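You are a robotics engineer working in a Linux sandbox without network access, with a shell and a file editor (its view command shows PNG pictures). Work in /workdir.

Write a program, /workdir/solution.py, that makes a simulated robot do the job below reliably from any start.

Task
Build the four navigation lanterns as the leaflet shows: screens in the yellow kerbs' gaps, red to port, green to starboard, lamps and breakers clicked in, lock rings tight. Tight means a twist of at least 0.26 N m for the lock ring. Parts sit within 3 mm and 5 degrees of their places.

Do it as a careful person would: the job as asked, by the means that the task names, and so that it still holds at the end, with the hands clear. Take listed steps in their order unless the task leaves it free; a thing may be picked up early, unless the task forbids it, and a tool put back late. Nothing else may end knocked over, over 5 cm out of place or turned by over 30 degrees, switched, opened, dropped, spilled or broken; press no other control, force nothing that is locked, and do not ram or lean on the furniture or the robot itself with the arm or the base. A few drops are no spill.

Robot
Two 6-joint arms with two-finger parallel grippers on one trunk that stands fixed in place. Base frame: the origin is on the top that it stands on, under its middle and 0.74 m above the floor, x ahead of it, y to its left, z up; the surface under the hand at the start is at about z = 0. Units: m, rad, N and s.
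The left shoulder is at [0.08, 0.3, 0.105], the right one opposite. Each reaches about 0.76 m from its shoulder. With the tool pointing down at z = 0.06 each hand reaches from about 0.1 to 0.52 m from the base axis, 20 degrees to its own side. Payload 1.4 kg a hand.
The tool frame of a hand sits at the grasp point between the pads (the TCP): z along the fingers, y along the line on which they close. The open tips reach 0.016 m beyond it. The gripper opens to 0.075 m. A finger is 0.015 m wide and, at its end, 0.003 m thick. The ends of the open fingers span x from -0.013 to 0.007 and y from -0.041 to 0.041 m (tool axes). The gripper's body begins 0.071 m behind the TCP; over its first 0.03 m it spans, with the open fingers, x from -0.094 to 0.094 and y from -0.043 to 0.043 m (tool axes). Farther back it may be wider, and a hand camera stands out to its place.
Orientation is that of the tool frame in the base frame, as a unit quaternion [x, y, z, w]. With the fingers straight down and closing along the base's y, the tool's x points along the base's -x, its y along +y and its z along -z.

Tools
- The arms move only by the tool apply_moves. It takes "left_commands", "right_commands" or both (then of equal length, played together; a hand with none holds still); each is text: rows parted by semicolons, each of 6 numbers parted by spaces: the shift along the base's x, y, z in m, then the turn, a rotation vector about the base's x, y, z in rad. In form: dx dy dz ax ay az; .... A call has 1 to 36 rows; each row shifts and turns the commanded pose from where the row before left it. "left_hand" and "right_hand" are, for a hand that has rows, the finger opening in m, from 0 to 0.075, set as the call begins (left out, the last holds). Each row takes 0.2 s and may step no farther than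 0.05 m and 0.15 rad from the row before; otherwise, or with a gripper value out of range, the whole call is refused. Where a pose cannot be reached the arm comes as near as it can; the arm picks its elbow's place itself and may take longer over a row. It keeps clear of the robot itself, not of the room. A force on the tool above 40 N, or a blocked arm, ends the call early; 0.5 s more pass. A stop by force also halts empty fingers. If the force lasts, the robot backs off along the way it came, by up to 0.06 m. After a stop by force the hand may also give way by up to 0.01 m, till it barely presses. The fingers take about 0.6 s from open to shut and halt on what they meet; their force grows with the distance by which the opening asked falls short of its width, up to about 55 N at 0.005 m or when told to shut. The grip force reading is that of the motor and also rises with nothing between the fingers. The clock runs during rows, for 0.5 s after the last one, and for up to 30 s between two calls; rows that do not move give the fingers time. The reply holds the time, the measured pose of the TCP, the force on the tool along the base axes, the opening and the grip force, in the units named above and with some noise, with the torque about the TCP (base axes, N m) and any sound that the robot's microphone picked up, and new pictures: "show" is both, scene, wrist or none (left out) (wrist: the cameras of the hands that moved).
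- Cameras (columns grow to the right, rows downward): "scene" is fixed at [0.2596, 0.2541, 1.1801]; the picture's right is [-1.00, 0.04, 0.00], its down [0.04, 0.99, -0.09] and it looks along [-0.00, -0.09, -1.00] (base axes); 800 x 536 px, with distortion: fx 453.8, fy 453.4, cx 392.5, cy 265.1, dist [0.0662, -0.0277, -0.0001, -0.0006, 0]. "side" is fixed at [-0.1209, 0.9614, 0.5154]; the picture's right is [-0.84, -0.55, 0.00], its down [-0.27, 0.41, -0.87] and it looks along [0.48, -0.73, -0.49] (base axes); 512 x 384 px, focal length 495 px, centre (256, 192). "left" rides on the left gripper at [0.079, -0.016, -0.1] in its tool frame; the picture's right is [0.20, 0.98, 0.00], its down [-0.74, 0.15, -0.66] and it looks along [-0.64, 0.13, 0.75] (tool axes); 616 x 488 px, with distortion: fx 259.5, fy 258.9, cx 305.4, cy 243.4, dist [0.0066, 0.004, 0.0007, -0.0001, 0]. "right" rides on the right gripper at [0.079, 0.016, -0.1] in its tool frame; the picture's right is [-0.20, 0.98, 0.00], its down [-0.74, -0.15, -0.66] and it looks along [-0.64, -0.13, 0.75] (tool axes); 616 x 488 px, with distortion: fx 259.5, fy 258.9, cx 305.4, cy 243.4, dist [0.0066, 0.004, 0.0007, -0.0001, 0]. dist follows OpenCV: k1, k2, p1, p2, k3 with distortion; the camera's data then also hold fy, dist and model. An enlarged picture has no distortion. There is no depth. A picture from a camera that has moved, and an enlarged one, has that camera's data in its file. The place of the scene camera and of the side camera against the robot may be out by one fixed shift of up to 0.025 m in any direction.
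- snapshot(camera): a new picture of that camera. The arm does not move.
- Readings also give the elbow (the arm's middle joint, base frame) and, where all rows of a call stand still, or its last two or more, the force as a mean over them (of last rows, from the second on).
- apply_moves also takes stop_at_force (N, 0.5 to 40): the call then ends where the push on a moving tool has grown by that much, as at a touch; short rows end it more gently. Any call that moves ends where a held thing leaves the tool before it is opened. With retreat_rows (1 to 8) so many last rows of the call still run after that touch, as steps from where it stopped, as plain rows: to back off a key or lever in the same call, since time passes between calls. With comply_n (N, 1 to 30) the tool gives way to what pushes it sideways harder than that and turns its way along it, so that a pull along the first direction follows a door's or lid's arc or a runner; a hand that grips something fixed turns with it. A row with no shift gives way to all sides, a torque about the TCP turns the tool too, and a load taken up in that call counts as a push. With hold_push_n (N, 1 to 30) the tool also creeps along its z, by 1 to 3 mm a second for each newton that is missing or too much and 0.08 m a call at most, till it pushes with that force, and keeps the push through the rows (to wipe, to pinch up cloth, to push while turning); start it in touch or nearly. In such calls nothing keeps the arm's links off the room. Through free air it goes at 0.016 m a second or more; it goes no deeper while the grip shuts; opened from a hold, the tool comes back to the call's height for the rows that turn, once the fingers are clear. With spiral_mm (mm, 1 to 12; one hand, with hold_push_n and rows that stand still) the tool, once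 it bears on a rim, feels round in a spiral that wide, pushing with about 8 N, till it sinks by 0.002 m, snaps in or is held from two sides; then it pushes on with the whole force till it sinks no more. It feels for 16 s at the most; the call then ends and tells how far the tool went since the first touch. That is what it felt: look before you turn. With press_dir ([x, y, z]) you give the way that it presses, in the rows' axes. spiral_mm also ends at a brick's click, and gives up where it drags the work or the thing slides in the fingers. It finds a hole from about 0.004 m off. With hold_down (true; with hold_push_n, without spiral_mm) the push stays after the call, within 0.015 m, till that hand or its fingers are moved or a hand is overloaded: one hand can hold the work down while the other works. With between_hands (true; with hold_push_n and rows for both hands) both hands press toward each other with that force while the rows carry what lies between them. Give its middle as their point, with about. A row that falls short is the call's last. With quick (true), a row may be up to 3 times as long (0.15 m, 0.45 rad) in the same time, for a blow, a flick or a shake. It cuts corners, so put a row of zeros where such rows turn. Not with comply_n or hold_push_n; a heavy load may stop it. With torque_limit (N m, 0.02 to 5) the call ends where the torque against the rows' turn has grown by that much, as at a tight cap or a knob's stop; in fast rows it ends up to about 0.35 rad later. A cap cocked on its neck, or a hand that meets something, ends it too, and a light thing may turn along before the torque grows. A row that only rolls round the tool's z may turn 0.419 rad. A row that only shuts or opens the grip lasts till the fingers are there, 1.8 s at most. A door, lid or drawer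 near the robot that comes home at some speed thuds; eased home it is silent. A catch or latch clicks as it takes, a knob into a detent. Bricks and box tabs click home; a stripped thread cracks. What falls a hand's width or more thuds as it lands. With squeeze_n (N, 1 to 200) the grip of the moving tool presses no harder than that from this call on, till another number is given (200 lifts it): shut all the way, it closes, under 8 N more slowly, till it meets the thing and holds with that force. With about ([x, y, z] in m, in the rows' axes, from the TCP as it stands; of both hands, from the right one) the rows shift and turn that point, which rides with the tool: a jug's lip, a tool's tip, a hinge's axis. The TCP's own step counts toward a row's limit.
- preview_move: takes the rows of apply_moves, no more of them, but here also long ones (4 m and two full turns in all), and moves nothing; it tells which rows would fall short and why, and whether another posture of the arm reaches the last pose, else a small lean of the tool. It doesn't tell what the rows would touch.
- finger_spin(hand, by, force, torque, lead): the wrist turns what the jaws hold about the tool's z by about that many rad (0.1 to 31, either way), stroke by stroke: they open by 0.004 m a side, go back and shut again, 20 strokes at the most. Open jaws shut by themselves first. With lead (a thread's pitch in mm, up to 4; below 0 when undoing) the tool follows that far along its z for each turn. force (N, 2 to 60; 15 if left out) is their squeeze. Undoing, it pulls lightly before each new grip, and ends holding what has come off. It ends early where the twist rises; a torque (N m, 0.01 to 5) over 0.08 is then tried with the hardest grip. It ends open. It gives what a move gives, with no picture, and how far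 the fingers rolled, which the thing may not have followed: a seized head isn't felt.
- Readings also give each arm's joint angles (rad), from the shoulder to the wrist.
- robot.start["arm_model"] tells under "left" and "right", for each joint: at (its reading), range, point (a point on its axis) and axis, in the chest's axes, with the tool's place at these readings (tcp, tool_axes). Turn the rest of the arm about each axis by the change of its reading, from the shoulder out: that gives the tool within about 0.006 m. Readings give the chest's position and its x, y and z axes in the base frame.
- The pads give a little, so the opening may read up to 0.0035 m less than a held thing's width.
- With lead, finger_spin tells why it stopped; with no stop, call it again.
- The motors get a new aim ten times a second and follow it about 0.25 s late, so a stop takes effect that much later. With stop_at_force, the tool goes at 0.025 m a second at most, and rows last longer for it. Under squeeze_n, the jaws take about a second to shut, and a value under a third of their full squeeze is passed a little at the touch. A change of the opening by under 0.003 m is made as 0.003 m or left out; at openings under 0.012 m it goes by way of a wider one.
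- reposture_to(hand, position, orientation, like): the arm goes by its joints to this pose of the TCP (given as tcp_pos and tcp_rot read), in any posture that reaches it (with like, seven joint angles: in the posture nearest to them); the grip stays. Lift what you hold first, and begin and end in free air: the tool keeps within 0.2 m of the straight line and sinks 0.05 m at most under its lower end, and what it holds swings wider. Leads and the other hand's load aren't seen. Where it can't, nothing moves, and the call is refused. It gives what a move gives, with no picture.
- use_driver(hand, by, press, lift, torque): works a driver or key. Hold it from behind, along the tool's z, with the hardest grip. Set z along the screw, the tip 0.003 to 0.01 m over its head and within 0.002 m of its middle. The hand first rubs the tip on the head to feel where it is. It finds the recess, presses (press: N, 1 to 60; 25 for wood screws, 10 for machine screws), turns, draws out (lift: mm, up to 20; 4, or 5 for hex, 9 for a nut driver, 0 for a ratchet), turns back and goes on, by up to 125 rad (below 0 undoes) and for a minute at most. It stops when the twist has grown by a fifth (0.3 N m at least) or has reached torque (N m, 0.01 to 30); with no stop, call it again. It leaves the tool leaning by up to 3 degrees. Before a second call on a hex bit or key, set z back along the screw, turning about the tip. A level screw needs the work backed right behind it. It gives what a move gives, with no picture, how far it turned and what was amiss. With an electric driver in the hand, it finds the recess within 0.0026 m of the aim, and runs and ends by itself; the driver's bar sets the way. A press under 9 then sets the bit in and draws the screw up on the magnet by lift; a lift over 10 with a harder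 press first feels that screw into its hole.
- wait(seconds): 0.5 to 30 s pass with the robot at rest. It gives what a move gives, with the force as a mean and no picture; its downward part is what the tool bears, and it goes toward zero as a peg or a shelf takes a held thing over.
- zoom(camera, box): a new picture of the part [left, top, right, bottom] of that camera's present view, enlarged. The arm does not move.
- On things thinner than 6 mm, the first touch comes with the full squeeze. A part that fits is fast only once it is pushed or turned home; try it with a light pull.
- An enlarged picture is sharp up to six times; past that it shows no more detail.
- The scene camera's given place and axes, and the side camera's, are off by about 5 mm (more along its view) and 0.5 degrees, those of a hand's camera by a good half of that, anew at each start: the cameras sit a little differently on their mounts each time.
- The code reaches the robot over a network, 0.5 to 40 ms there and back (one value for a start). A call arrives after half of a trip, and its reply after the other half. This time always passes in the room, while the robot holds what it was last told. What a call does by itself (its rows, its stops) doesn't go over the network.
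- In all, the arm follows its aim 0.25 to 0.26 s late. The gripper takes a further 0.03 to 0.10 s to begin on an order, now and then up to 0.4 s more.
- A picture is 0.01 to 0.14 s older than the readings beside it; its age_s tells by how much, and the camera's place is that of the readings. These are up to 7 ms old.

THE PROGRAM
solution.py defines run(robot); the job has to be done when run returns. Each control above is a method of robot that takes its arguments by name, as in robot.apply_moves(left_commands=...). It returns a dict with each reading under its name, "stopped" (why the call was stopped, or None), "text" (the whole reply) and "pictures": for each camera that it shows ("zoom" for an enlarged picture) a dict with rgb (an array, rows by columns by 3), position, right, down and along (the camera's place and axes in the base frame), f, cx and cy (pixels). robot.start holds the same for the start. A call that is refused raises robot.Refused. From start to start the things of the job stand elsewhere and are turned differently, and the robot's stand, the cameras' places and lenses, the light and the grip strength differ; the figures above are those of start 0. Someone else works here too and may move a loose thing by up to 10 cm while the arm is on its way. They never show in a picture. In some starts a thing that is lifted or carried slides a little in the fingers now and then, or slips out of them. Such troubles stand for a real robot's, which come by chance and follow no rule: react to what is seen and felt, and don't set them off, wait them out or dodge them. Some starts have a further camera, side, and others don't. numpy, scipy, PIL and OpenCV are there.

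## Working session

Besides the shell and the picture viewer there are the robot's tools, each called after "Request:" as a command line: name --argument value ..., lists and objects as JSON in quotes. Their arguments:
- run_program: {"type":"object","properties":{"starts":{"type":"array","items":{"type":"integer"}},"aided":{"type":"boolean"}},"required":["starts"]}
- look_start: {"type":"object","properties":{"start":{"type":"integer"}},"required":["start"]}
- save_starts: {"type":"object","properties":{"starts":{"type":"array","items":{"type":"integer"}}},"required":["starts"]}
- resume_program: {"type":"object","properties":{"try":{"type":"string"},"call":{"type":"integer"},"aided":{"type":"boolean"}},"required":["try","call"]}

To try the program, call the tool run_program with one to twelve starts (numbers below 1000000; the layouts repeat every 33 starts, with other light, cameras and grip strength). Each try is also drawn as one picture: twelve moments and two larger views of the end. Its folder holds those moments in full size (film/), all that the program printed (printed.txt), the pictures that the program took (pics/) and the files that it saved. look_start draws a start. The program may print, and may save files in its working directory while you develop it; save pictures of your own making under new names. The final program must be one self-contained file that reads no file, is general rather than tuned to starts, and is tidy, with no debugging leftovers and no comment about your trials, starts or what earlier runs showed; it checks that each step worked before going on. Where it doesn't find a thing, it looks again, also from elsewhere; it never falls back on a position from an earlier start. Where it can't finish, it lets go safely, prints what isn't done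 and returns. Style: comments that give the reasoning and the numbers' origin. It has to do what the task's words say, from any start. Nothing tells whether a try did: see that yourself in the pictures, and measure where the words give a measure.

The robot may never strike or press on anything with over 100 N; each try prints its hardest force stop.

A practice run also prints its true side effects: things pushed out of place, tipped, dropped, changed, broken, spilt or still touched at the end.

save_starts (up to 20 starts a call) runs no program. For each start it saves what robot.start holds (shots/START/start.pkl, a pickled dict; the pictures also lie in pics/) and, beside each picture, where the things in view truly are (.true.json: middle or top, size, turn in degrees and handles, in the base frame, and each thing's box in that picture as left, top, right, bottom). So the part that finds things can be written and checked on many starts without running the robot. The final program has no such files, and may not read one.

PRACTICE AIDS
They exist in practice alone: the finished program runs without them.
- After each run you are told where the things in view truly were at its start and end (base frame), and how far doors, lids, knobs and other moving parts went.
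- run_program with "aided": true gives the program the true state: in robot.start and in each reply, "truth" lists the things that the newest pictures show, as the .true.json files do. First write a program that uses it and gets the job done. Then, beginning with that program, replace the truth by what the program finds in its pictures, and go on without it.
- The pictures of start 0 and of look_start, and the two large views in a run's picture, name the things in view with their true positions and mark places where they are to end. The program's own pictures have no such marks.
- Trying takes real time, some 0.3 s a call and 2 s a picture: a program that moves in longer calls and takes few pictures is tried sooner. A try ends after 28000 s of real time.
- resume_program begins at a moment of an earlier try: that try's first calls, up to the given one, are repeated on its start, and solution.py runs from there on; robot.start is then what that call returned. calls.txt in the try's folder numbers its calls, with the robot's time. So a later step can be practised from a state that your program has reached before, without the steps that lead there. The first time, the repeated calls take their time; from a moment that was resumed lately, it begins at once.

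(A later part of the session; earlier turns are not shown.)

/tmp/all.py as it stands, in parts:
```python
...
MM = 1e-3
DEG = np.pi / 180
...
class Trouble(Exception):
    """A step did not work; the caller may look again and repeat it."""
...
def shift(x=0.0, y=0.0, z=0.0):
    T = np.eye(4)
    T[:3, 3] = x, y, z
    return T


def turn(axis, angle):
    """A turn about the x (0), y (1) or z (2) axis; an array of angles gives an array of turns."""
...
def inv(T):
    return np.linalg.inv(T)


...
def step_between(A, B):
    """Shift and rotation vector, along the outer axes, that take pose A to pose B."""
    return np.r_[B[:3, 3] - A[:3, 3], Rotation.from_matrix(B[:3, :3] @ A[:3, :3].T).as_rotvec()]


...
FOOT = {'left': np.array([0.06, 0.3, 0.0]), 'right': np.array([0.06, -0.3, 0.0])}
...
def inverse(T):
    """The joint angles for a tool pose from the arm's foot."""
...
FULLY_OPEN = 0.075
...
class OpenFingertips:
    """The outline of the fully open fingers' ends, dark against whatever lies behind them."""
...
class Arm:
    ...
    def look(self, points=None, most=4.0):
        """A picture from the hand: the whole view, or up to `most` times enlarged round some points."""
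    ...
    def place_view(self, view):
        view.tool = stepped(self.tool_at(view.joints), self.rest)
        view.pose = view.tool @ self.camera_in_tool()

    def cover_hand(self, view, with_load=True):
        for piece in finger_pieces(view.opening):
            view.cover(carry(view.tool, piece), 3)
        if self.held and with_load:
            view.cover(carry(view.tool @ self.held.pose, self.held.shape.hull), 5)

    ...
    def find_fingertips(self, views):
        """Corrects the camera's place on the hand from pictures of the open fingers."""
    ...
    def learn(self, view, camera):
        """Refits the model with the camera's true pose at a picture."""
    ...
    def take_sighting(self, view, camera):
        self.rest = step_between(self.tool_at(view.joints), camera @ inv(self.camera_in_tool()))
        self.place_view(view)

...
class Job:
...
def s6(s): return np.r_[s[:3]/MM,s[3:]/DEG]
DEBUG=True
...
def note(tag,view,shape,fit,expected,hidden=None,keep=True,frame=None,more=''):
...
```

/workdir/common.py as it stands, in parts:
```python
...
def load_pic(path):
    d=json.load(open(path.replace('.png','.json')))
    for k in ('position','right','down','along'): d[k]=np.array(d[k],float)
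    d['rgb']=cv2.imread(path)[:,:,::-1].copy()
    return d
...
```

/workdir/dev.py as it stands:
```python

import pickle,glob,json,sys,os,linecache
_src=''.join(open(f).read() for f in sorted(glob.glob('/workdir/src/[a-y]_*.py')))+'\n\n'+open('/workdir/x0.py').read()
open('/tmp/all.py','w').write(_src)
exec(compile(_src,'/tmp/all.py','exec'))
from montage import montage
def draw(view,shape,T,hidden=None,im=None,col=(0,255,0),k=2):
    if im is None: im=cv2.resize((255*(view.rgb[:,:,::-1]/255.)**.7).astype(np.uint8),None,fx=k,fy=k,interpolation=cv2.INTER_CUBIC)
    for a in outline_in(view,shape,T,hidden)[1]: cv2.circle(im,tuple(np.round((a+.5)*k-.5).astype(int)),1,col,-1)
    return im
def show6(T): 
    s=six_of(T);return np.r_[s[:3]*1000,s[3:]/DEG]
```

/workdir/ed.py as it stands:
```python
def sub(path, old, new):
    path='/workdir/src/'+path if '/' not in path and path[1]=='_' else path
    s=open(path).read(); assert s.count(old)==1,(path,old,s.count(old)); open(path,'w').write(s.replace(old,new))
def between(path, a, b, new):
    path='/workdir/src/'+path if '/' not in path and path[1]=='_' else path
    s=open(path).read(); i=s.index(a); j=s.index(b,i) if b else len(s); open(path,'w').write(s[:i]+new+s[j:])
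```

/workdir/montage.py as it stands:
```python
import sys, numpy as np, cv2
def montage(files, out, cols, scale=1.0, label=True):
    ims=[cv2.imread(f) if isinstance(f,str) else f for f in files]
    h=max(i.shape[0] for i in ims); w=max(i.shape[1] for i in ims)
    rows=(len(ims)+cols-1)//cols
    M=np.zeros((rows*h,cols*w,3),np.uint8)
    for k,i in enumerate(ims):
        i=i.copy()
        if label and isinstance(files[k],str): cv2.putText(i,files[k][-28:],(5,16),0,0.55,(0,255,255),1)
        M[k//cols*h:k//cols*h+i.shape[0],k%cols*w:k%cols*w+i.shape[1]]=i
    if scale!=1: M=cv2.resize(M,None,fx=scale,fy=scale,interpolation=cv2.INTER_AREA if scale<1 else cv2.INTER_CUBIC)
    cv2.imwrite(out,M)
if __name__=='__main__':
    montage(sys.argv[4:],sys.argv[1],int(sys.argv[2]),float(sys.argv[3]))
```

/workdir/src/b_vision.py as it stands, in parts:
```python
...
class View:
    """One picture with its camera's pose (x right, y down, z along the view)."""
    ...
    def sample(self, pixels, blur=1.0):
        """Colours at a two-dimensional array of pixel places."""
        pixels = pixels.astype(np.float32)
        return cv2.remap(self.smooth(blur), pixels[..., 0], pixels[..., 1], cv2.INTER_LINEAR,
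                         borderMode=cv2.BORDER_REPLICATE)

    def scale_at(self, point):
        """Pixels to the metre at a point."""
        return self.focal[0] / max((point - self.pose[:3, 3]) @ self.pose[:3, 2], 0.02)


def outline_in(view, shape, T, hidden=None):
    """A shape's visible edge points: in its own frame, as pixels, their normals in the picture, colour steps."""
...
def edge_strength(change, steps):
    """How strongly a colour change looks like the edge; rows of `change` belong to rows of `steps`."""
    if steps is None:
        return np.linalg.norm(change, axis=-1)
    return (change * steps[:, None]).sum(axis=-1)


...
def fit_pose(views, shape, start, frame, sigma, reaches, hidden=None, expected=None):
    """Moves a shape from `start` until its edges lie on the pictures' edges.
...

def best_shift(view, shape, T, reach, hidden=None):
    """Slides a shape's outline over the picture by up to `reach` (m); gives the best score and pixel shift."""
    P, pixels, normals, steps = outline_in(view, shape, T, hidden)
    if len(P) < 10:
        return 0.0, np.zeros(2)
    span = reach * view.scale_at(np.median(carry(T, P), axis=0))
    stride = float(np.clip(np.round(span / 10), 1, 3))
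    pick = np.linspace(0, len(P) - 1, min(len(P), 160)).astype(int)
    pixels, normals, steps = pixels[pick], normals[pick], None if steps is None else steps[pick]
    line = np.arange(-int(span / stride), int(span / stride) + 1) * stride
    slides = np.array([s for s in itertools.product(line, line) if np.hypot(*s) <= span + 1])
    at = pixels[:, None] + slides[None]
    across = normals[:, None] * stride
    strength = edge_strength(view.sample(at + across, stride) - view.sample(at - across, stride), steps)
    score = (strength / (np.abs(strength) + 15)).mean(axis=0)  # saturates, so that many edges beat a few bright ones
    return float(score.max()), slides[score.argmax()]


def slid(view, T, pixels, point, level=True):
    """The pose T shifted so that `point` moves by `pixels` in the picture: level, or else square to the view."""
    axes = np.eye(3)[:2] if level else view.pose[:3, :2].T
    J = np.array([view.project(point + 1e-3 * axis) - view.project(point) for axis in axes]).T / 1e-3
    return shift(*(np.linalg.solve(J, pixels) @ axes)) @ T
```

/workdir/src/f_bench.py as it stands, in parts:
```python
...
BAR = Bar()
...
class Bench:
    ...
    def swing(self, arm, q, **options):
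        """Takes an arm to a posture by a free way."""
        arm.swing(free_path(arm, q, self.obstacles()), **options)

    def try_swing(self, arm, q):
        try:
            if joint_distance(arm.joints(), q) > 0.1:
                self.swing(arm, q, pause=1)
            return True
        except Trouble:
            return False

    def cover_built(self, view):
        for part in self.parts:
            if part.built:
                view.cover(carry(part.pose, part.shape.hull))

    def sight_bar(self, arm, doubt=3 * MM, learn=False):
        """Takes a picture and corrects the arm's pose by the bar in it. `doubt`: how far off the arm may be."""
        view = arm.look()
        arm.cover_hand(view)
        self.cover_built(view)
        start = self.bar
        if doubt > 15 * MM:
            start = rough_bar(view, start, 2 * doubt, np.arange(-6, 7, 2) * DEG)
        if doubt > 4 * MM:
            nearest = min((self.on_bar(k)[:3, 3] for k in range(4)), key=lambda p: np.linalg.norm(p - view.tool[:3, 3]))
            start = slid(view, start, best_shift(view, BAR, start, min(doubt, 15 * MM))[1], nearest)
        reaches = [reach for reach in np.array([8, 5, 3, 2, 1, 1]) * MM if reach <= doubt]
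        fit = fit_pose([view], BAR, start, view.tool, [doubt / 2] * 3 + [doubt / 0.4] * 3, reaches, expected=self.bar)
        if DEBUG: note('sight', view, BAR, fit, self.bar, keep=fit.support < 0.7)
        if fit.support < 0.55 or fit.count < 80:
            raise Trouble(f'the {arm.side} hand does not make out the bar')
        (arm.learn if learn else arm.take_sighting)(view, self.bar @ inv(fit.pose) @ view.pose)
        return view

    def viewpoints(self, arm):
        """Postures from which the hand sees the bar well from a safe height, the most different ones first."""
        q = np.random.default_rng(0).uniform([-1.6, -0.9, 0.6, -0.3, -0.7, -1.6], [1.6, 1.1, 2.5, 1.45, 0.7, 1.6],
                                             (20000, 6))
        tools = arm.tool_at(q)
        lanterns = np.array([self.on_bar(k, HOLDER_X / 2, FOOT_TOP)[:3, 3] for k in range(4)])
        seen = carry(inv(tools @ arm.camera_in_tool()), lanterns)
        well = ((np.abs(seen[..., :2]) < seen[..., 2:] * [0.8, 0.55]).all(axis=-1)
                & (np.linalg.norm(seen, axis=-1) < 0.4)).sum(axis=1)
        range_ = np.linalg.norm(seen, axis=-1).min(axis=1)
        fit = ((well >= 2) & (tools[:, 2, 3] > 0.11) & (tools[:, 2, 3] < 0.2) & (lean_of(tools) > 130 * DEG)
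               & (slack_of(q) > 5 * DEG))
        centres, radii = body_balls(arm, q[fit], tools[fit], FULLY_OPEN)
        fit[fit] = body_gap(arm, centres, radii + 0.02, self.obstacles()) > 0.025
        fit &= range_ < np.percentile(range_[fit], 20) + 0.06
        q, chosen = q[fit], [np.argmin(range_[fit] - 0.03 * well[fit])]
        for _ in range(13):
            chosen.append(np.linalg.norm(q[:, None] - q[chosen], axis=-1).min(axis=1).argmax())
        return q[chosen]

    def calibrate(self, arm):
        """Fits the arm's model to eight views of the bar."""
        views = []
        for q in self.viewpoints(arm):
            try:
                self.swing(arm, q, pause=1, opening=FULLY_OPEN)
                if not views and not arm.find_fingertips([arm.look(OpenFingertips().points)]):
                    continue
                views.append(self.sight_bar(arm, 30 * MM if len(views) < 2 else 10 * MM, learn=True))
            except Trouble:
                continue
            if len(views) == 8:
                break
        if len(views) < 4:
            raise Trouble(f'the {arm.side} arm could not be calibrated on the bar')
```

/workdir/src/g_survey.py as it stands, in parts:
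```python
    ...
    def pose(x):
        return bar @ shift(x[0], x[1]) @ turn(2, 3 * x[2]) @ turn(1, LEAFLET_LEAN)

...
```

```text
   sight #5 c15 0.94 408 [ 0.0 -0.7  0.3 -0.6 -0.4 -0.1] 
   sight #6 c17 0.85 554 [-0.2  0.5  1.4  0.0  0.0 -0.0] 
   sight #7 c19 0.87 723 [ 0.3  0.5 -0.4 -0.0 -0.0  0.1] 
   sight #8 c21 0.84 800 [-0.8 -0.5 -0.6 -0.0  0.1 -0.3] 
   sight #9 c25 0.41 602 [ -9.0 -15.3  -7.4  -1.2   1.7   5.4] 
   sight #10 c28 0.18 642 [-51.2 -16.1  -8.9  -1.5  -0.5   1.5] 
   sight #11 c31 0.88 430 [ -8.6  -5.2 -14.3  -3.1   2.2   2.3] 
   sight #12 c34 0.95 558 [-5.6  4.6  2.1  2.8  1.1  0.2] 
   sight #13 c36 0.97 301 [-1.6 -1.9  0.9 -0.7  0.2 -0.7] 
   sight #14 c38 0.91 606 [-0.4  2.3 -1.7 -0.1 -0.0 -0.0] 
   sight #15 c40 0.95 678 [ 0.1 -0.5  0.1 -0.1  0.0 -0.2] 
   sight #16 c42 0.92 523 [ 0.8  1.0  0.1 -0.2  0.4 -0.0] 
   sight #17 c44 0.94 695 [-0.9  0.8  0.1  0.3  0.1  0.2] 
   sight #18 c46 0.83 679 [ 0.4 -0.4 -0.0 -0.1  0.2 -0.1] 
   survey #19 c57 scene 16 16 []
   survey #20 c68 scene 20 20 []
sure 20 cpu 21 clock 127.0

start 23: the program ran to its end; ended at 258 s after 125 calls; force stops 0; side effects: none; picture: runs/013_start23/film.png
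truly, at the start (base frame, m): wide light screen middle [0.26, 0.768, 0.018], turned 80.0 degrees; red lantern lens middle [0.467, -0.095, 0.025], turned 155.0 degrees; narrow light screen middle [0.489, 0.714, 0.018], turned -36.0 degrees; clear lantern lens middle [0.337, -0.211, 0.025], turned -156.0 degrees; medium light screen middle [0.429, 0.27, 0.018], turned -86.0 degrees; clear lantern lens middle [0.125, -0.126, 0.025], turned 110.0 degrees; wide light screen middle [0.144, 0.362, 0.018], turned -13.0 degrees; green lantern lens middle [0.439, 0.159, 0.025], turned 137.0 degrees; lantern lamp middle [0.043, 0.556, 0.009], turned -8.0 degrees; lock ring middle [0.422, 0.34, 0.007], turned 164.0 degrees; three amp blade breaker middle [0.243, -0.085, 0.022], turned -96.0 degrees; lantern lamp middle [0.365, 0.712, 0.009], turned 153.0 degrees; lock ring middle [0.097, 0.71, 0.007], turned -129.0 degrees; ten amp blade breaker middle [0.253, 0.005, 0.022], turned -96.0 degrees; lantern lamp middle [0.199, 0.329, 0.009], turned 157.0 degrees; lock ring middle [0.484, 0.636, 0.007], turned 39.0 degrees
truly, at the end (base frame, m): wide light screen middle [0.26, 0.768, 0.018], turned 80.0 degrees; red lantern lens middle [0.467, -0.095, 0.025], turned 155.0 degrees; narrow light screen middle [0.489, 0.714, 0.018], turned -36.0 degrees; clear lantern lens middle [0.337, -0.211, 0.025], turned -156.0 degrees; medium light screen middle [0.429, 0.27, 0.018], turned -86.0 degrees; clear lantern lens middle [0.125, -0.126, 0.025], turned 110.0 degrees; wide light screen middle [0.144, 0.362, 0.018], turned -13.0 degrees; green lantern lens middle [0.439, 0.159, 0.025], turned 137.0 degrees; lantern lamp middle [0.043, 0.556, 0.009], turned -8.0 degrees; lock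 ring middle [0.422, 0.34, 0.007], turned 164.0 degrees; three amp blade breaker middle [0.243, -0.085, 0.022], turned -96.0 degrees; lantern lamp middle [0.365, 0.712, 0.009], turned 153.0 degrees; lock ring middle [0.097, 0.71, 0.007], turned -129.0 degrees; ten amp blade breaker middle [0.253, 0.005, 0.022], turned -96.0 degrees; lantern lamp middle [0.199, 0.329, 0.009], turned 157.0 degrees; lock ring middle [0.484, 0.636, 0.007], turned 39.0 degrees
 -12.4 -13.5   0.2  -0.8   1.5] 
   sight #11 c37 0.85 687 [-0.5  0.8 -2.4 -1.0  0.0  0.5] 
   sight #12 c39 0.85 502 [-2.7 -0.1  0.4 -0.6  0.2 -0.4] 
   sight #13 c41 0.84 803 [ 0.6 -0.7 -0.2  0.1  0.0 -0.2] 
   sight #14 c43 0.77 672 [ 0.0 -1.1  0.6 -0.1 -0.1  0.0] 
   sight #15 c45 0.9 589 [ 0.5 -0.2 -0.9  0.2 -0.0  0.2] 
   sight #16 c47 0.75 701 [-0.9  0.7  0.2  0.1 -0.0  0.3] 
   sight #17 c49 0.75 625 [-0.6  0.5 -0.1  0.1 -0.1  0.1] 
   survey #18 c59 scene 16 16 ['white lamp 0.67']
   survey #19 c68 scene 18 19 ['white lamp 0.67', 'black wide screen 0.52']
   survey #20 c77 scene 19 19 []
   survey #21 c86 scene 19 19 []
   survey #22 c95 scene 19 19 []
   survey #23 c99 left 19 19 []
   !! c100 left hand out of reach, approached as far as the arm can: row 4 (row 4: the arm would meet the robot's body; short by 0.017 m and 0.087 rad)
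   !! c101 left hand out of reach, approached as far as the arm can: row 1 (row 1: the arm would meet the robot's body; short by 0.018 m and 0.0 rad)
   !! c102 left hand out of reach, approached as far as the arm can: row 1 (row 1: the arm would meet the robot's body; short by 0.021 m and 0.0 rad)
   !! c103 left hand out of reach, approached as far as the arm can: row 1 (row 1: the arm would meet the robot's body; short by 0.02 m and 0.0 rad)
   !! c104 left hand out of reach, approached as far as the arm can: row 1 (row 1: the arm would meet the robot's body; short by 0.02 m and 0.0 rad)
   !! c105 left hand out of reach, approached as far as the arm can: row 1 (row 1: the arm would meet the robot's body; short by 0.02 m and 0.0 rad)
   !! c106 left hand out of reach, approached as far as the arm can: row 1 (row 1: the arm would meet the robot's body; short by 0.021 m and 0.0 rad)
   !! c107 left hand out of reach, approached as far as the arm can: row 1 (row 1: the arm would meet the robot's body; short by 0.02 m and 0.0 rad)
   !! c108 left hand out of reach, approached as far as the arm can: row 1 (row 1: the arm would meet the robot's body; short by 0.02 m and 0.0 rad)
   survey #24 c110 right 19 19 []
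   survey #25 c112 right 19 19 []
   survey #26 c114 right 19 19 []
   survey #27 c116 right 19 19 []
   survey #28 c118 right 19 19 []
   survey #29 c120 right 19 19 []
   survey #30 c122 right 19 19 []
   survey #31 c124 right 19 19 []
   !! c125 right hand out of reach, approached as far as the arm can: row 1 (row 1: the arm would meet the robot's body; short by 0.013 m and 0.07 rad)
sure 19 cpu 51 clock 257.8
```

```bash
cd /workdir && ls runs | tail -13 && ls runs/013_start15 | head -40 && sed -n '118,125p' runs/013_start15/calls.txt | cut -c1-260
```

```text
012_start9
013_start12
013_start13
013_start14
013_start15
013_start16
013_start17
013_start18
013_start19
013_start20
013_start21
013_start22
013_start23
calls.txt
film
film.png
fit001_sight.jpg
fit017_survey.jpg
fit018_survey.jpg
fit019_survey.jpg
fit020_survey.jpg
fit021_survey.jpg
fit022_survey.jpg
fit023_survey.jpg
fit024_survey.jpg
fit025_survey.jpg
fit026_survey.jpg
fit027_survey.jpg
fit028_survey.jpg
fit029_survey.jpg
fit030_survey.jpg
fit031_survey.jpg
fit032_survey.jpg
fit033_survey.jpg
fit034_survey.jpg
fit035_survey.jpg
fit036_survey.jpg
pics
printed.txt
solution.py
state.pkl
118 233.8 s apply_moves
119 233.8 s snapshot
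120 236.9 s apply_moves
121 236.9 s snapshot
122 240.2 s apply_moves
123 241.4 s apply_moves
124 243.6 s apply_moves
125 245.9 s apply_moves
```

View /workdir/runs/013_start15/fit021_survey.jpg

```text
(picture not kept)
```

```bash
cd /workdir && ls runs/013_start15/film runs/013_start15/pics | tr '\n' ' ' | cut -c1-1500; ls shots/*/pics/000_side.png | wc -l; python montage.py /tmp/m1.png 3 1 runs/013_start15/pics/000_side.png runs/013_start15/fit026_survey.jpg runs/013_start15/fit027_survey.jpg runs/013_start15/fit028_survey.jpg shots/15/pics/000_side.png shots/0/pics/000_side.png 2>&1 | tail -1
```

```text
runs/013_start15/film: 00_0s.png 01_13s.png 02_34s.png 03_52s.png 04_81s.png 05_103s.png 06_121s.png 07_146s.png 08_171s.png 09_199s.png 10_237s.png 11_270s.png  runs/013_start15/pics: 000_left.json 000_left.png 000_right.json 000_right.png 000_scene.json 000_scene.png 000_side.json 000_side.png 005_scene.json 005_scene.png 006_zoom.json 006_zoom.png 010_zoom.json 010_zoom.png 013_zoom.json 013_zoom.png 015_zoom.json 015_zoom.png 016_left.json 016_left.png 019_left.json 019_left.png 021_left.json 021_left.png 024_left.json 024_left.png 026_left.json 026_left.png 029_left.json 029_left.png 031_left.json 031_left.png 034_left.json 034_left.png 040_zoom.json 040_zoom.png 041_right.json 041_right.png 043_right.json 043_right.png 047_right.json 047_right.png 050_right.json 050_right.png 052_right.json 052_right.png 055_right.json 055_right.png 057_right.json 057_right.png 060_right.json 060_right.png 062_scene.json 062_scene.png 063_zoom.json 063_zoom.png 064_zoom.json 064_zoom.png 065_zoom.json 065_zoom.png 066_zoom.json 066_zoom.png 067_zoom.json 067_zoom.png 068_zoom.json 068_zoom.png 069_zoom.json 069_zoom.png 070_zoom.json 070_zoom.png 071_zoom.json 071_zoom.png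 075_scene.json 075_scene.png 076_zoom.json 076_zoom.png 077_zoom.json 077_zoom.png 078_zoom.json 078_zoom.png 079_zoom.json 079_zoom.png 080_zoom.json 080_zoom.png 081_zoom.json 081_zoom.png 082_zoom.json 082_zoom.png 083_zoom.json 083_zoom.png 087_scene.json 087_scene.png 088_zoom.json 088_zoom.png 089_zoom.json 089_
33
```

View /workdir/runs/013_start15/film.png

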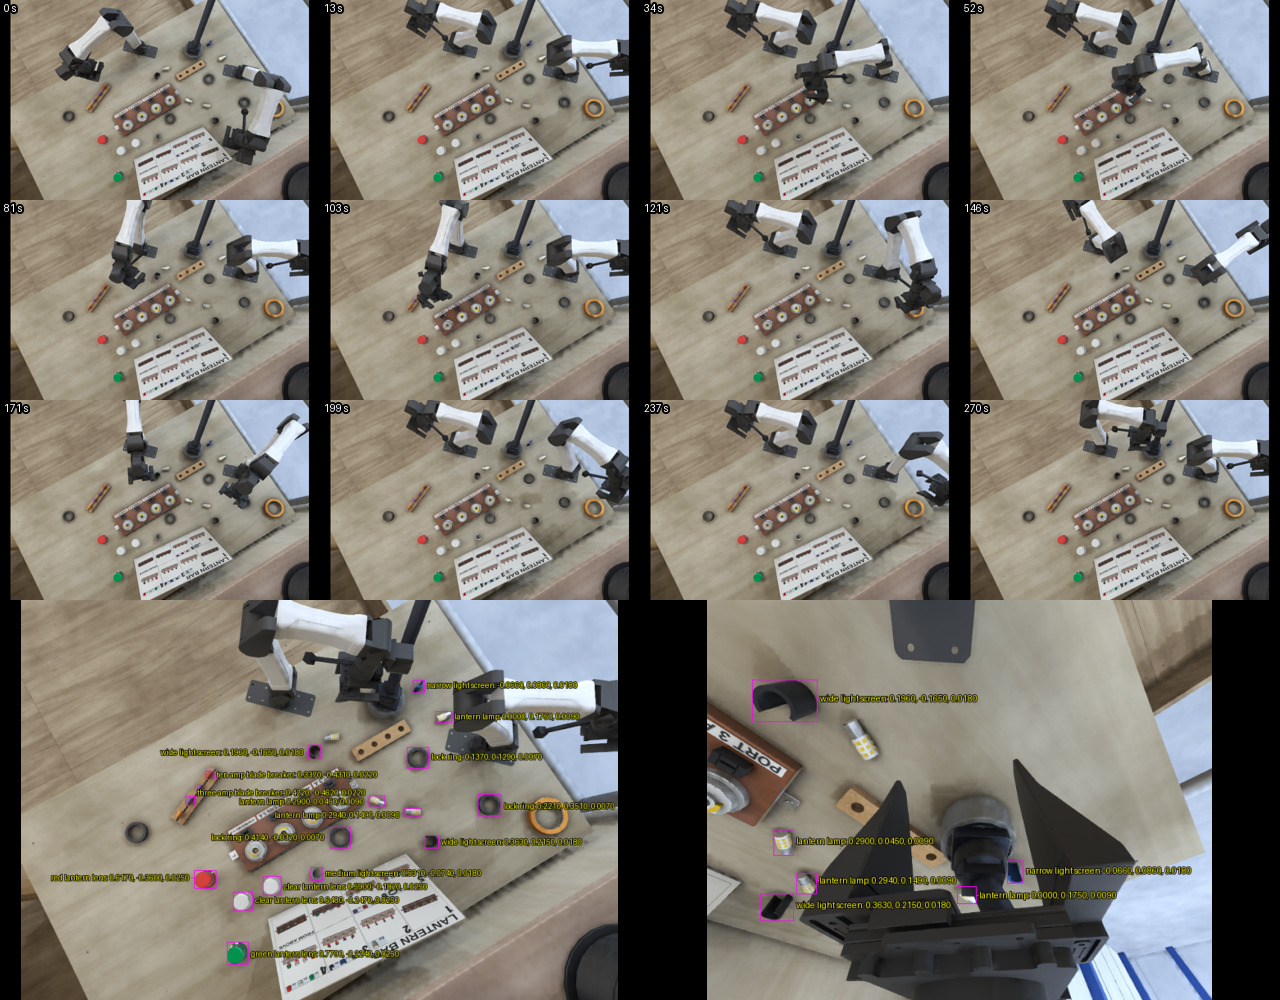

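View /tmp/m1.png

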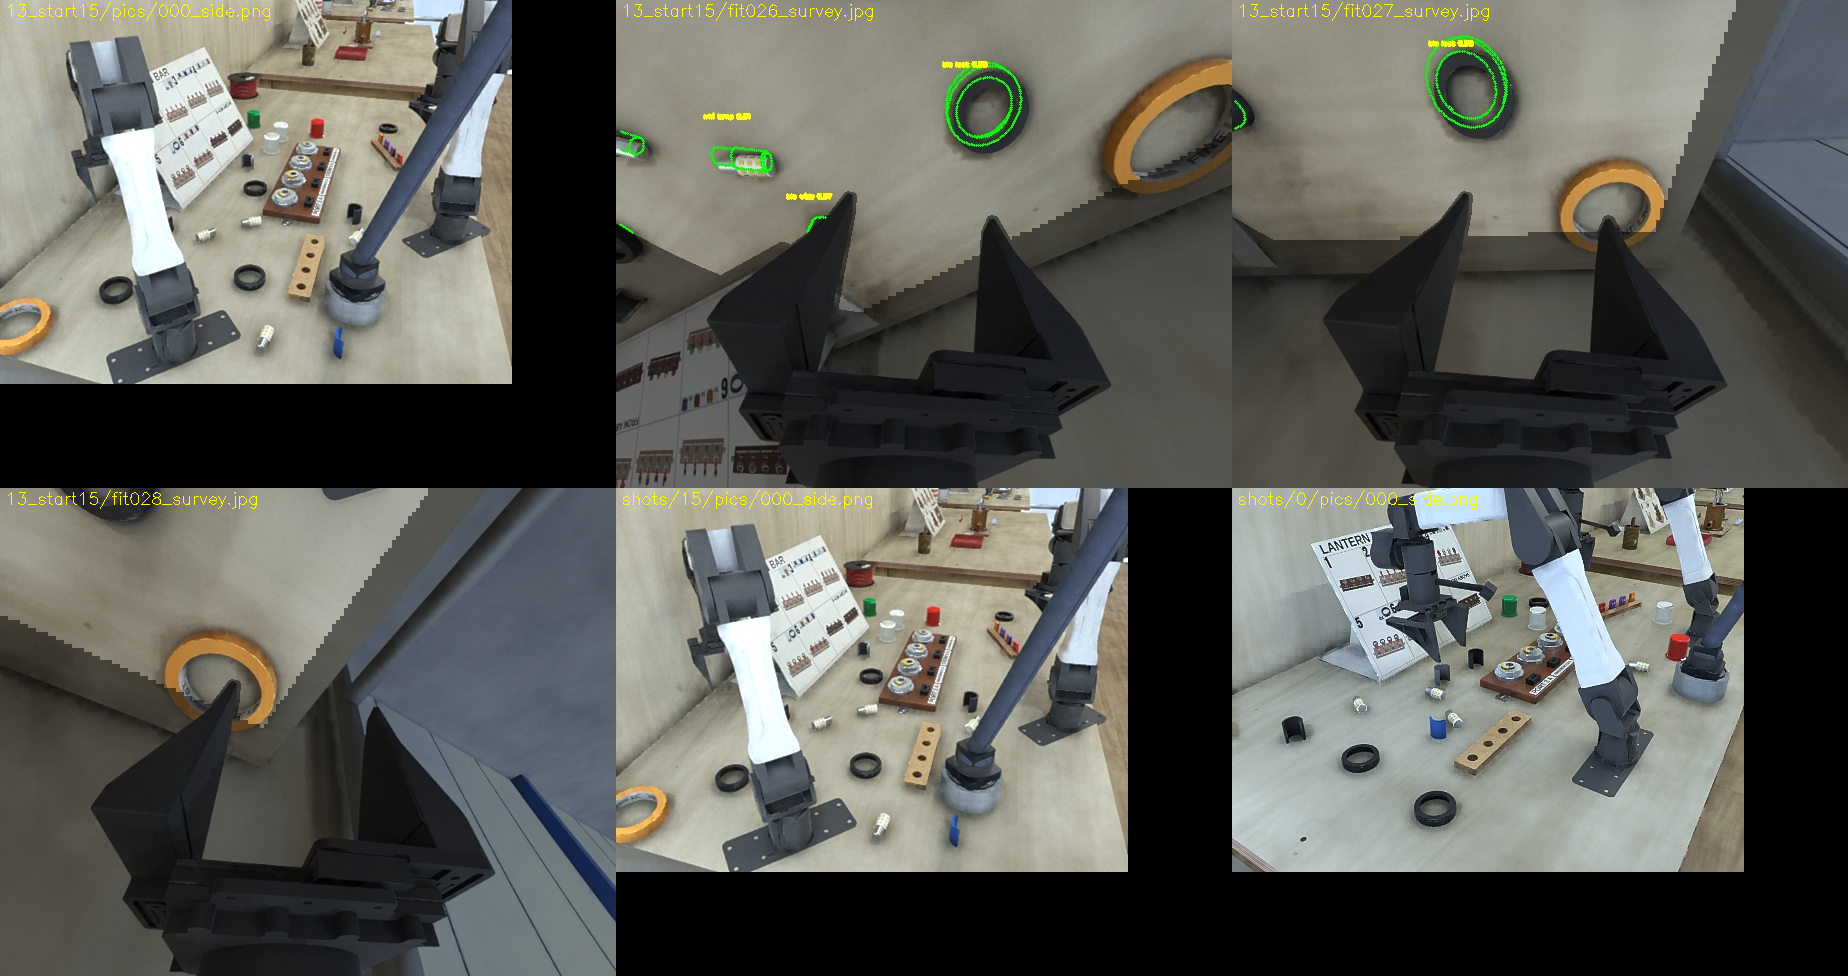

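```bash
cd /workdir && cat > t17.py <<'EOF'
from dev import *
import dev
from common import load_pic
import time
def setup(run,s):
    class R: start=pickle.load(open(f'/workdir/shots/{s%33}/start.pkl','rb'))
    st=pickle.load(open(run+'/state.pkl','rb'));job=Job(R);job.bench.bar=st['bar']
    for a,(e,m,g) in zip(job.arms,st['arms']): a.errors,a.mount,a.given_mount=e,m,g
    return job,st
def hand_view(arm,f,opening=.075):
    v=View(load_pic(f),arm.side);v.joints=inverse(shift(*-FOOT[arm.side])@v.pose@inv(arm.given_mount));v.opening=opening;return v
if __name__=='__main__':
  out=[];t0=time.time()
  for s in range(12,24):
    run=f'runs/013_start{s}';job,st=setup(run,s);b=job.bench
    for arm in job.arms:
        e=arm.errors.copy();row=[]
        for f in sorted(glob.glob(f'{run}/pics/*_{arm.side}.png'))[1:6]:
            v=hand_view(arm,f);arm.errors=e;arm.place_view(v);true=v.pose.copy()
            arm.errors=arm.USUAL.copy();arm.place_view(v);arm.cover_hand(v)
            fit=b.search_bar(v)
            d=step_between(b.bar@inv(fit.pose)@v.pose,true)
            row.append(f'{fit.support:.2f}/{fit.count}:{np.linalg.norm(d[:3])*1000:.0f}');out.append((fit.support,np.linalg.norm(d[:3])))
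        print(s,arm.side[0],s6(e[12:18])[:3],*row)
  o=np.array(out);print((o[:,0]>.72).mean(),((o[:,0]>.72)&(o[:,1]>.01)).sum(),time.time()-t0)
EOF
python - <<'EOF'
from ed import *
between('f_bench.py','    def sight_bar(','    def viewpoints(','''    def search_bar(self, view):
        """Finds the bar in a picture from an arm that is not yet calibrated, and so up to 30 mm and 8 degrees off."""
        eye, fits = view.pose, []
        for roll in np.array([0, -3, 3, -6, 6]) * DEG:
            start = eye @ turn(2, roll) @ inv(eye) @ self.bar
            for pixels in likely_shifts(view, BAR, start, 0.28 * view.focal[0], 3):
                pan, tilt = np.arctan(pixels / view.focal)
                T = eye @ turn(1, pan) @ turn(0, -tilt) @ inv(eye) @ start
                fits.append(self.fit_bar(view, T, 30 * MM, (12, 8, 5, 3, 2)))
        fit = max(fits, key=lambda fit: fit.support * fit.count ** 0.25)
        return self.fit_bar(view, fit.pose, 30 * MM, (8, 5, 5, 3, 3, 2, 1, 1))

    def fit_bar(self, view, start, doubt, reaches):
        return fit_pose([view], BAR, start, view.tool, [doubt / 2] * 3 + [doubt / 0.4] * 3, np.array(reaches) * MM,
                        expected=self.bar)

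    def sight_bar(self, arm):
        """Takes a picture and corrects the arm's pose by the bar in it."""
        view = arm.look()
        arm.cover_hand(view)
        self.cover_built(view)
        fit = max((self.fit_bar(view, self.bar, 4 * MM, reaches) for reaches in ((3, 2, 1, 1), (8, 5, 3, 2, 1, 1))),
                  key=lambda fit: fit.support)
        if DEBUG: note('sight', view, BAR, fit, self.bar, keep=fit.support < 0.7)
        if fit.support < 0.55 or fit.count < 60:
            raise Trouble(f'the {arm.side} hand does not make out the bar')
        arm.take_sighting(view, self.bar @ inv(fit.pose) @ view.pose)

''')
between('b_vision.py','def best_shift(','def slid(','''def shift_scores(view, shape, T, span, hidden=None):
    """Slides a shape's outline over the picture by up to `span` pixels; gives the shifts and how well each fits."""
    P, pixels, normals, steps = outline_in(view, shape, T, hidden)
    if len(P) < 10:
        return np.zeros((1, 2)), np.zeros(1)
    stride = float(np.clip(np.round(span / 10), 1, 3))
    pick = np.linspace(0, len(P) - 1, min(len(P), 160 if span < 50 else 400)).astype(int)
    pixels, normals, steps = pixels[pick], normals[pick], None if steps is None else steps[pick]
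    line = np.arange(-int(span / stride), int(span / stride) + 1) * stride
    slides = np.array([s for s in itertools.product(line, line) if np.hypot(*s) <= span + 1])
    at = pixels[:, None] + slides[None]
    across = normals[:, None] * stride
    strength = edge_strength(view.sample(at + across, stride) - view.sample(at - across, stride), steps)
    return slides, (strength / (np.abs(strength) + 15)).mean(axis=0)  # saturates: many edges beat a few bright ones


def best_shift(view, shape, T, reach, hidden=None):
    """The best score and pixel shift of a shape's outline within `reach` (m)."""
    slides, scores = shift_scores(view, shape, T, min(reach * view.scale_at(T[:3, 3]), 100), hidden)
    return float(scores.max()), slides[scores.argmax()]


def likely_shifts(view, shape, T, span, count):
    """The best few pixel shifts of a shape's outline that lie well apart."""
    slides, scores = shift_scores(view, shape, T, span)
    for _ in range(count):
        best = slides[scores.argmax()]
        scores[np.linalg.norm(slides - best, axis=1) < span / 5] = -np.inf
        yield best


''')
sub('f_bench.py','''        views = []
        for q in self.viewpoints(arm):
            try:
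                self.swing(arm, q, pause=1, opening=FULLY_OPEN)
                if not views and not arm.find_fingertips([arm.look(OpenFingertips().points)]):
                    continue
                views.append(self.sight_bar(arm, 30 * MM if len(views) < 2 else 10 * MM, learn=True))
            except Trouble:
                continue
            if len(views) == 8:
                break
        if len(views) < 4:
''','''        tips_found = False
        for q in self.viewpoints(arm):
            if len(arm.sightings) == 8 or not self.try_swing(arm, q):
                continue
            tips_found = tips_found or arm.find_fingertips([arm.look(OpenFingertips().points)])
            view = arm.look()
            arm.cover_hand(view)
            fit = self.search_bar(view) if len(arm.sightings) < 3 else self.fit_bar(view, self.bar, 10 * MM, (8, 5, 3, 2, 1, 1))
            if DEBUG: note('calib', view, BAR, fit, self.bar, keep=fit.support < 0.7, more=tips_found)
            if tips_found and fit.support > 0.72 and fit.count > 200:
                arm.learn(view, self.bar @ inv(fit.pose) @ view.pose)
        if len(arm.sightings) < 4:
''')
EOF
timeout 550 python t17.py
```

```text
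12 l [  2.6 -11.6  -2.9] 0.83/622:3 0.92/516:1 0.94/566:1 0.93/580:0 0.95/608:2
12 r [ 6.1 -5.1 -1.8] 0.82/509:1 0.93/466:0 0.86/757:1 0.86/682:1 0.87/699:1
13 l [-21.0   1.1   1.2] 0.95/668:1 0.94/578:0 0.95/347:1 0.93/496:1 0.95/650:1
13 r [-6.7 -1.3 -3.4] 0.73/572:2 0.93/496:1 0.91/487:0 0.93/549:1 0.84/656:1
14 l [-4.0  3.8 -4.0] 0.95/536:0 0.94/686:0 0.91/477:1 0.88/593:1 0.93/489:1
14 r [-2.3  2.6  2.1] 0.86/627:1 0.91/423:1 0.79/759:2 0.70/751:1 0.85/584:0
15 l [1.2 0.8 2.9] 0.88/758:6 0.84/680:2 0.92/524:2 0.88/440:1 0.81/689:2
15 r [25.3 -1.9 -3.5] 0.84/785:0 0.94/620:1 0.89/636:0 0.92/808:1 0.91/796:0
16 l [ 6.6  8.1 -2.1] 0.93/586:3 0.93/703:0 0.93/749:1 0.83/743:1 0.98/218:2
16 r [ 0.9  7.4 -6.0] 0.92/631:1 0.90/718:1 0.87/826:1 0.95/527:1 0.97/319:1
17 l [15.9 -1.9 -6.0] 0.94/577:12 0.91/732:3 0.82/769:2 0.97/267:5 0.95/737:5
17 r [16.1  5.0 -3.2] 0.90/714:1 0.88/708:0 0.88/396:1 0.92/558:2 0.73/263:14
18 l [-16.3 -18.8  -3.4] 0.92/591:1 0.91/492:0 0.92/368:1 0.91/364:0 0.93/739:0
18 r [ -8.3 -15.3  -5.9] 0.89/654:1 0.93/217:2 0.91/582:1 0.81/752:0 0.79/467:1
19 l [25.8  9.0 -0.2] 0.89/705:0 0.92/748:1 0.85/660:1 0.82/788:0 0.81/723:1
19 r [ 4.9  7.2 -0.7] 0.41/526:27 0.93/467:1 0.91/654:0 0.88/711:2 0.87/665:1
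20 l [15.9 12.1 -3.2] 0.84/835:1 0.92/750:1 0.92/779:1 0.83/764:1 0.62/457:10
20 r [11.5 12.1 -3.0] 0.91/780:1 0.94/716:1 0.88/405:1 0.93/581:1 0.84/289:7
21 l [21.0  1.1 -3.2] 0.90/671:4 0.95/544:1 0.94/600:2 0.96/414:2 0.93/473:2
21 r [ 6.1 61.2 11.7] 0.75/723:83 0.84/735:78 0.83/29:70 0.84/806:75 0.91/508:76
22 l [13.3 13.1 -2.9] 0.77/820:1 0.90/746:1 0.92/763:0 0.74/774:0 0.55/435:10
22 r [13.3  6.8 -2.0] 0.91/665:2 0.90/676:1 0.88/430:1 0.95/558:1 0.97/304:0
23 l [12.4 -0.9 -4.0] 0.95/579:1 0.97/379:0 0.98/377:1 0.94/465:1 0.86/855:0
23 r [ 1.3 -6.5  0.5] 0.85/721:1 0.69/839:2 0.85/687:1 0.36/513:12 0.84/803:0
0.95 7 68.22182273864746
```

```bash
cd /workdir && wc -l src/* && cat build.py ed.py dev.py x0.py x3.py
```

```text
   181 src/a_base.py
   335 src/b_vision.py
   126 src/c_models.py
   257 src/d_arm.py
   271 src/e_plan.py
   183 src/f_bench.py
   311 src/g_survey.py
   162 src/h_hands.py
   277 src/i_job.py
  2103 total
import glob,sys
src=''.join(open(f).read() for f in sorted(glob.glob('/workdir/src/[a-y]_*.py')))
for f in sys.argv[1:]: src+='\n\n'+open(f).read()
open('/workdir/solution.py','w').write(src)
compile(src,'solution.py','exec')
def sub(path, old, new):
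    path='/workdir/src/'+path if '/' not in path and path[1]=='_' else path
    s=open(path).read(); assert s.count(old)==1,(path,old,s.count(old)); open(path,'w').write(s.replace(old,new))
def between(path, a, b, new):
    path='/workdir/src/'+path if '/' not in path and path[1]=='_' else path
    s=open(path).read(); i=s.index(a); j=s.index(b,i) if b else len(s); open(path,'w').write(s[:i]+new+s[j:])

import pickle,glob,json,sys,os,linecache
_src=''.join(open(f).read() for f in sorted(glob.glob('/workdir/src/[a-y]_*.py')))+'\n\n'+open('/workdir/x0.py').read()
open('/tmp/all.py','w').write(_src)
exec(compile(_src,'/tmp/all.py','exec'))
from montage import montage
def draw(view,shape,T,hidden=None,im=None,col=(0,255,0),k=2):
    if im is None: im=cv2.resize((255*(view.rgb[:,:,::-1]/255.)**.7).astype(np.uint8),None,fx=k,fy=k,interpolation=cv2.INTER_CUBIC)
    for a in outline_in(view,shape,T,hidden)[1]: cv2.circle(im,tuple(np.round((a+.5)*k-.5).astype(int)),1,col,-1)
    return im
def show6(T): 
    s=six_of(T);return np.r_[s[:3]*1000,s[3:]/DEG]
import pickle, time
np.set_printoptions(precision=1,suppress=True,linewidth=190,floatmode='fixed')
def s6(s): return np.r_[s[:3]/MM,s[3:]/DEG]
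DEBUG=True
SHOWN=[0];JOB=[];CALLS=[0]
def note(tag,view,shape,fit,expected,hidden=None,keep=True,frame=None,more=''):
    SHOWN[0]+=1
    m=shift(*shape.middle) if hasattr(shape,'middle') else inv(expected)@view.tool
    if frame is None: d=step_between(expected@m,fit.pose@m)
    else: d=six_of(inv(frame)@fit.pose@inv(expected)@frame)
    print('  ',tag,f'#{SHOWN[0]} c{CALLS[0]}',round(fit.support,2),fit.count,s6(d),more)
    if keep:
        im=(255*(view.rgb[:,:,::-1]/255.)**.7).astype(np.uint8)
        for p in outline_in(view,shape,fit.pose,hidden)[1]: cv2.circle(im,tuple(np.round(p).astype(int)),1,(0,255,0),-1)
        cv2.imwrite(f'fit{SHOWN[0]:03d}_{tag}.jpg',im)
    if tag in('hold','seated','locate'):
        pickle.dump(dict(pose=view.pose,tool=view.tool,opening=view.opening,focal=view.focal,centre=view.centre,dist=view.dist,fit=fit.pose,expected=expected,call=CALLS[0],
            shape=[k for k,v in globals().items() if v is shape][0],jpg=cv2.imencode('.jpg',view.rgb,[cv2.IMWRITE_JPEG_QUALITY,95])[1]),open(f'fit{SHOWN[0]:03d}.pkl','wb'))
def heard(reply):
    CALLS[0]+=1
    for l in reply['text'].split('\n'):
        if l.startswith(('heard','stopped')) or 'reach' in l: print(f'   !! c{CALLS[0]}',l[:200])
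def route_note(part,R):
    print('  ',part,f'{part.score:.2f}',part.middle()/MM,[('LR'[t.arm],round(part.kind.leans[t.grip]/DEG),float(round(t.cost,1)),*map(int,t.end.pose[:2,3]/MM)) for t in R])
def survey_note(S,view,maps):
    SHOWN[0]+=1;P=S.bench.loose()
    print('   survey',f'#{SHOWN[0]} c{CALLS[0]}',view.camera,S.sure_parts(),len(S.bench.parts),[f'{p} {p.score:.2f}' for p in P if p.score<.68])
    im=view.rgb[:,:,::-1].copy();im[view.covered>0]//=2
    for p in P:
        for a in outline_in(view,p.shape,p.pose)[1]: cv2.circle(im,tuple(np.round(a).astype(int)),1,(0,255,0),-1)
        cv2.putText(im,f'{p.colour[:3]} {p.kind.name[:4]} {p.score:.2f}',tuple(np.round(view.project(p.middle())).astype(int)-40),0,len(im)/2300,(0,255,255),2)
    k=min(1,1400/im.shape[1]);cv2.imwrite(f'fit{SHOWN[0]:03d}_survey.jpg',cv2.resize(im,None,fx=k,fy=k,interpolation=cv2.INTER_AREA))
def dump(job,name='state.pkl'):
    b=job.bench;S=job.survey
    pickle.dump(dict(bar=b.bar,parts=[(p.kind.name,p.colour,p.pose,p.score,p.built) for p in b.parts],leaflet=S.leaflet,seen=S.seen,wooden=S.wooden,strange=S.strange,correction=S.correction,
        arms=[(a.errors,a.mount,a.given_mount) for a in job.arms]),open(name,'wb'))

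def run(robot):
    job=Job(robot);t=time.time()
    try: job.prepare()
    finally:
        dump(job)
    print('sure',job.survey.sure_parts(),'cpu',round(time.process_time()),'clock',job.rig.readings['clock'])
```

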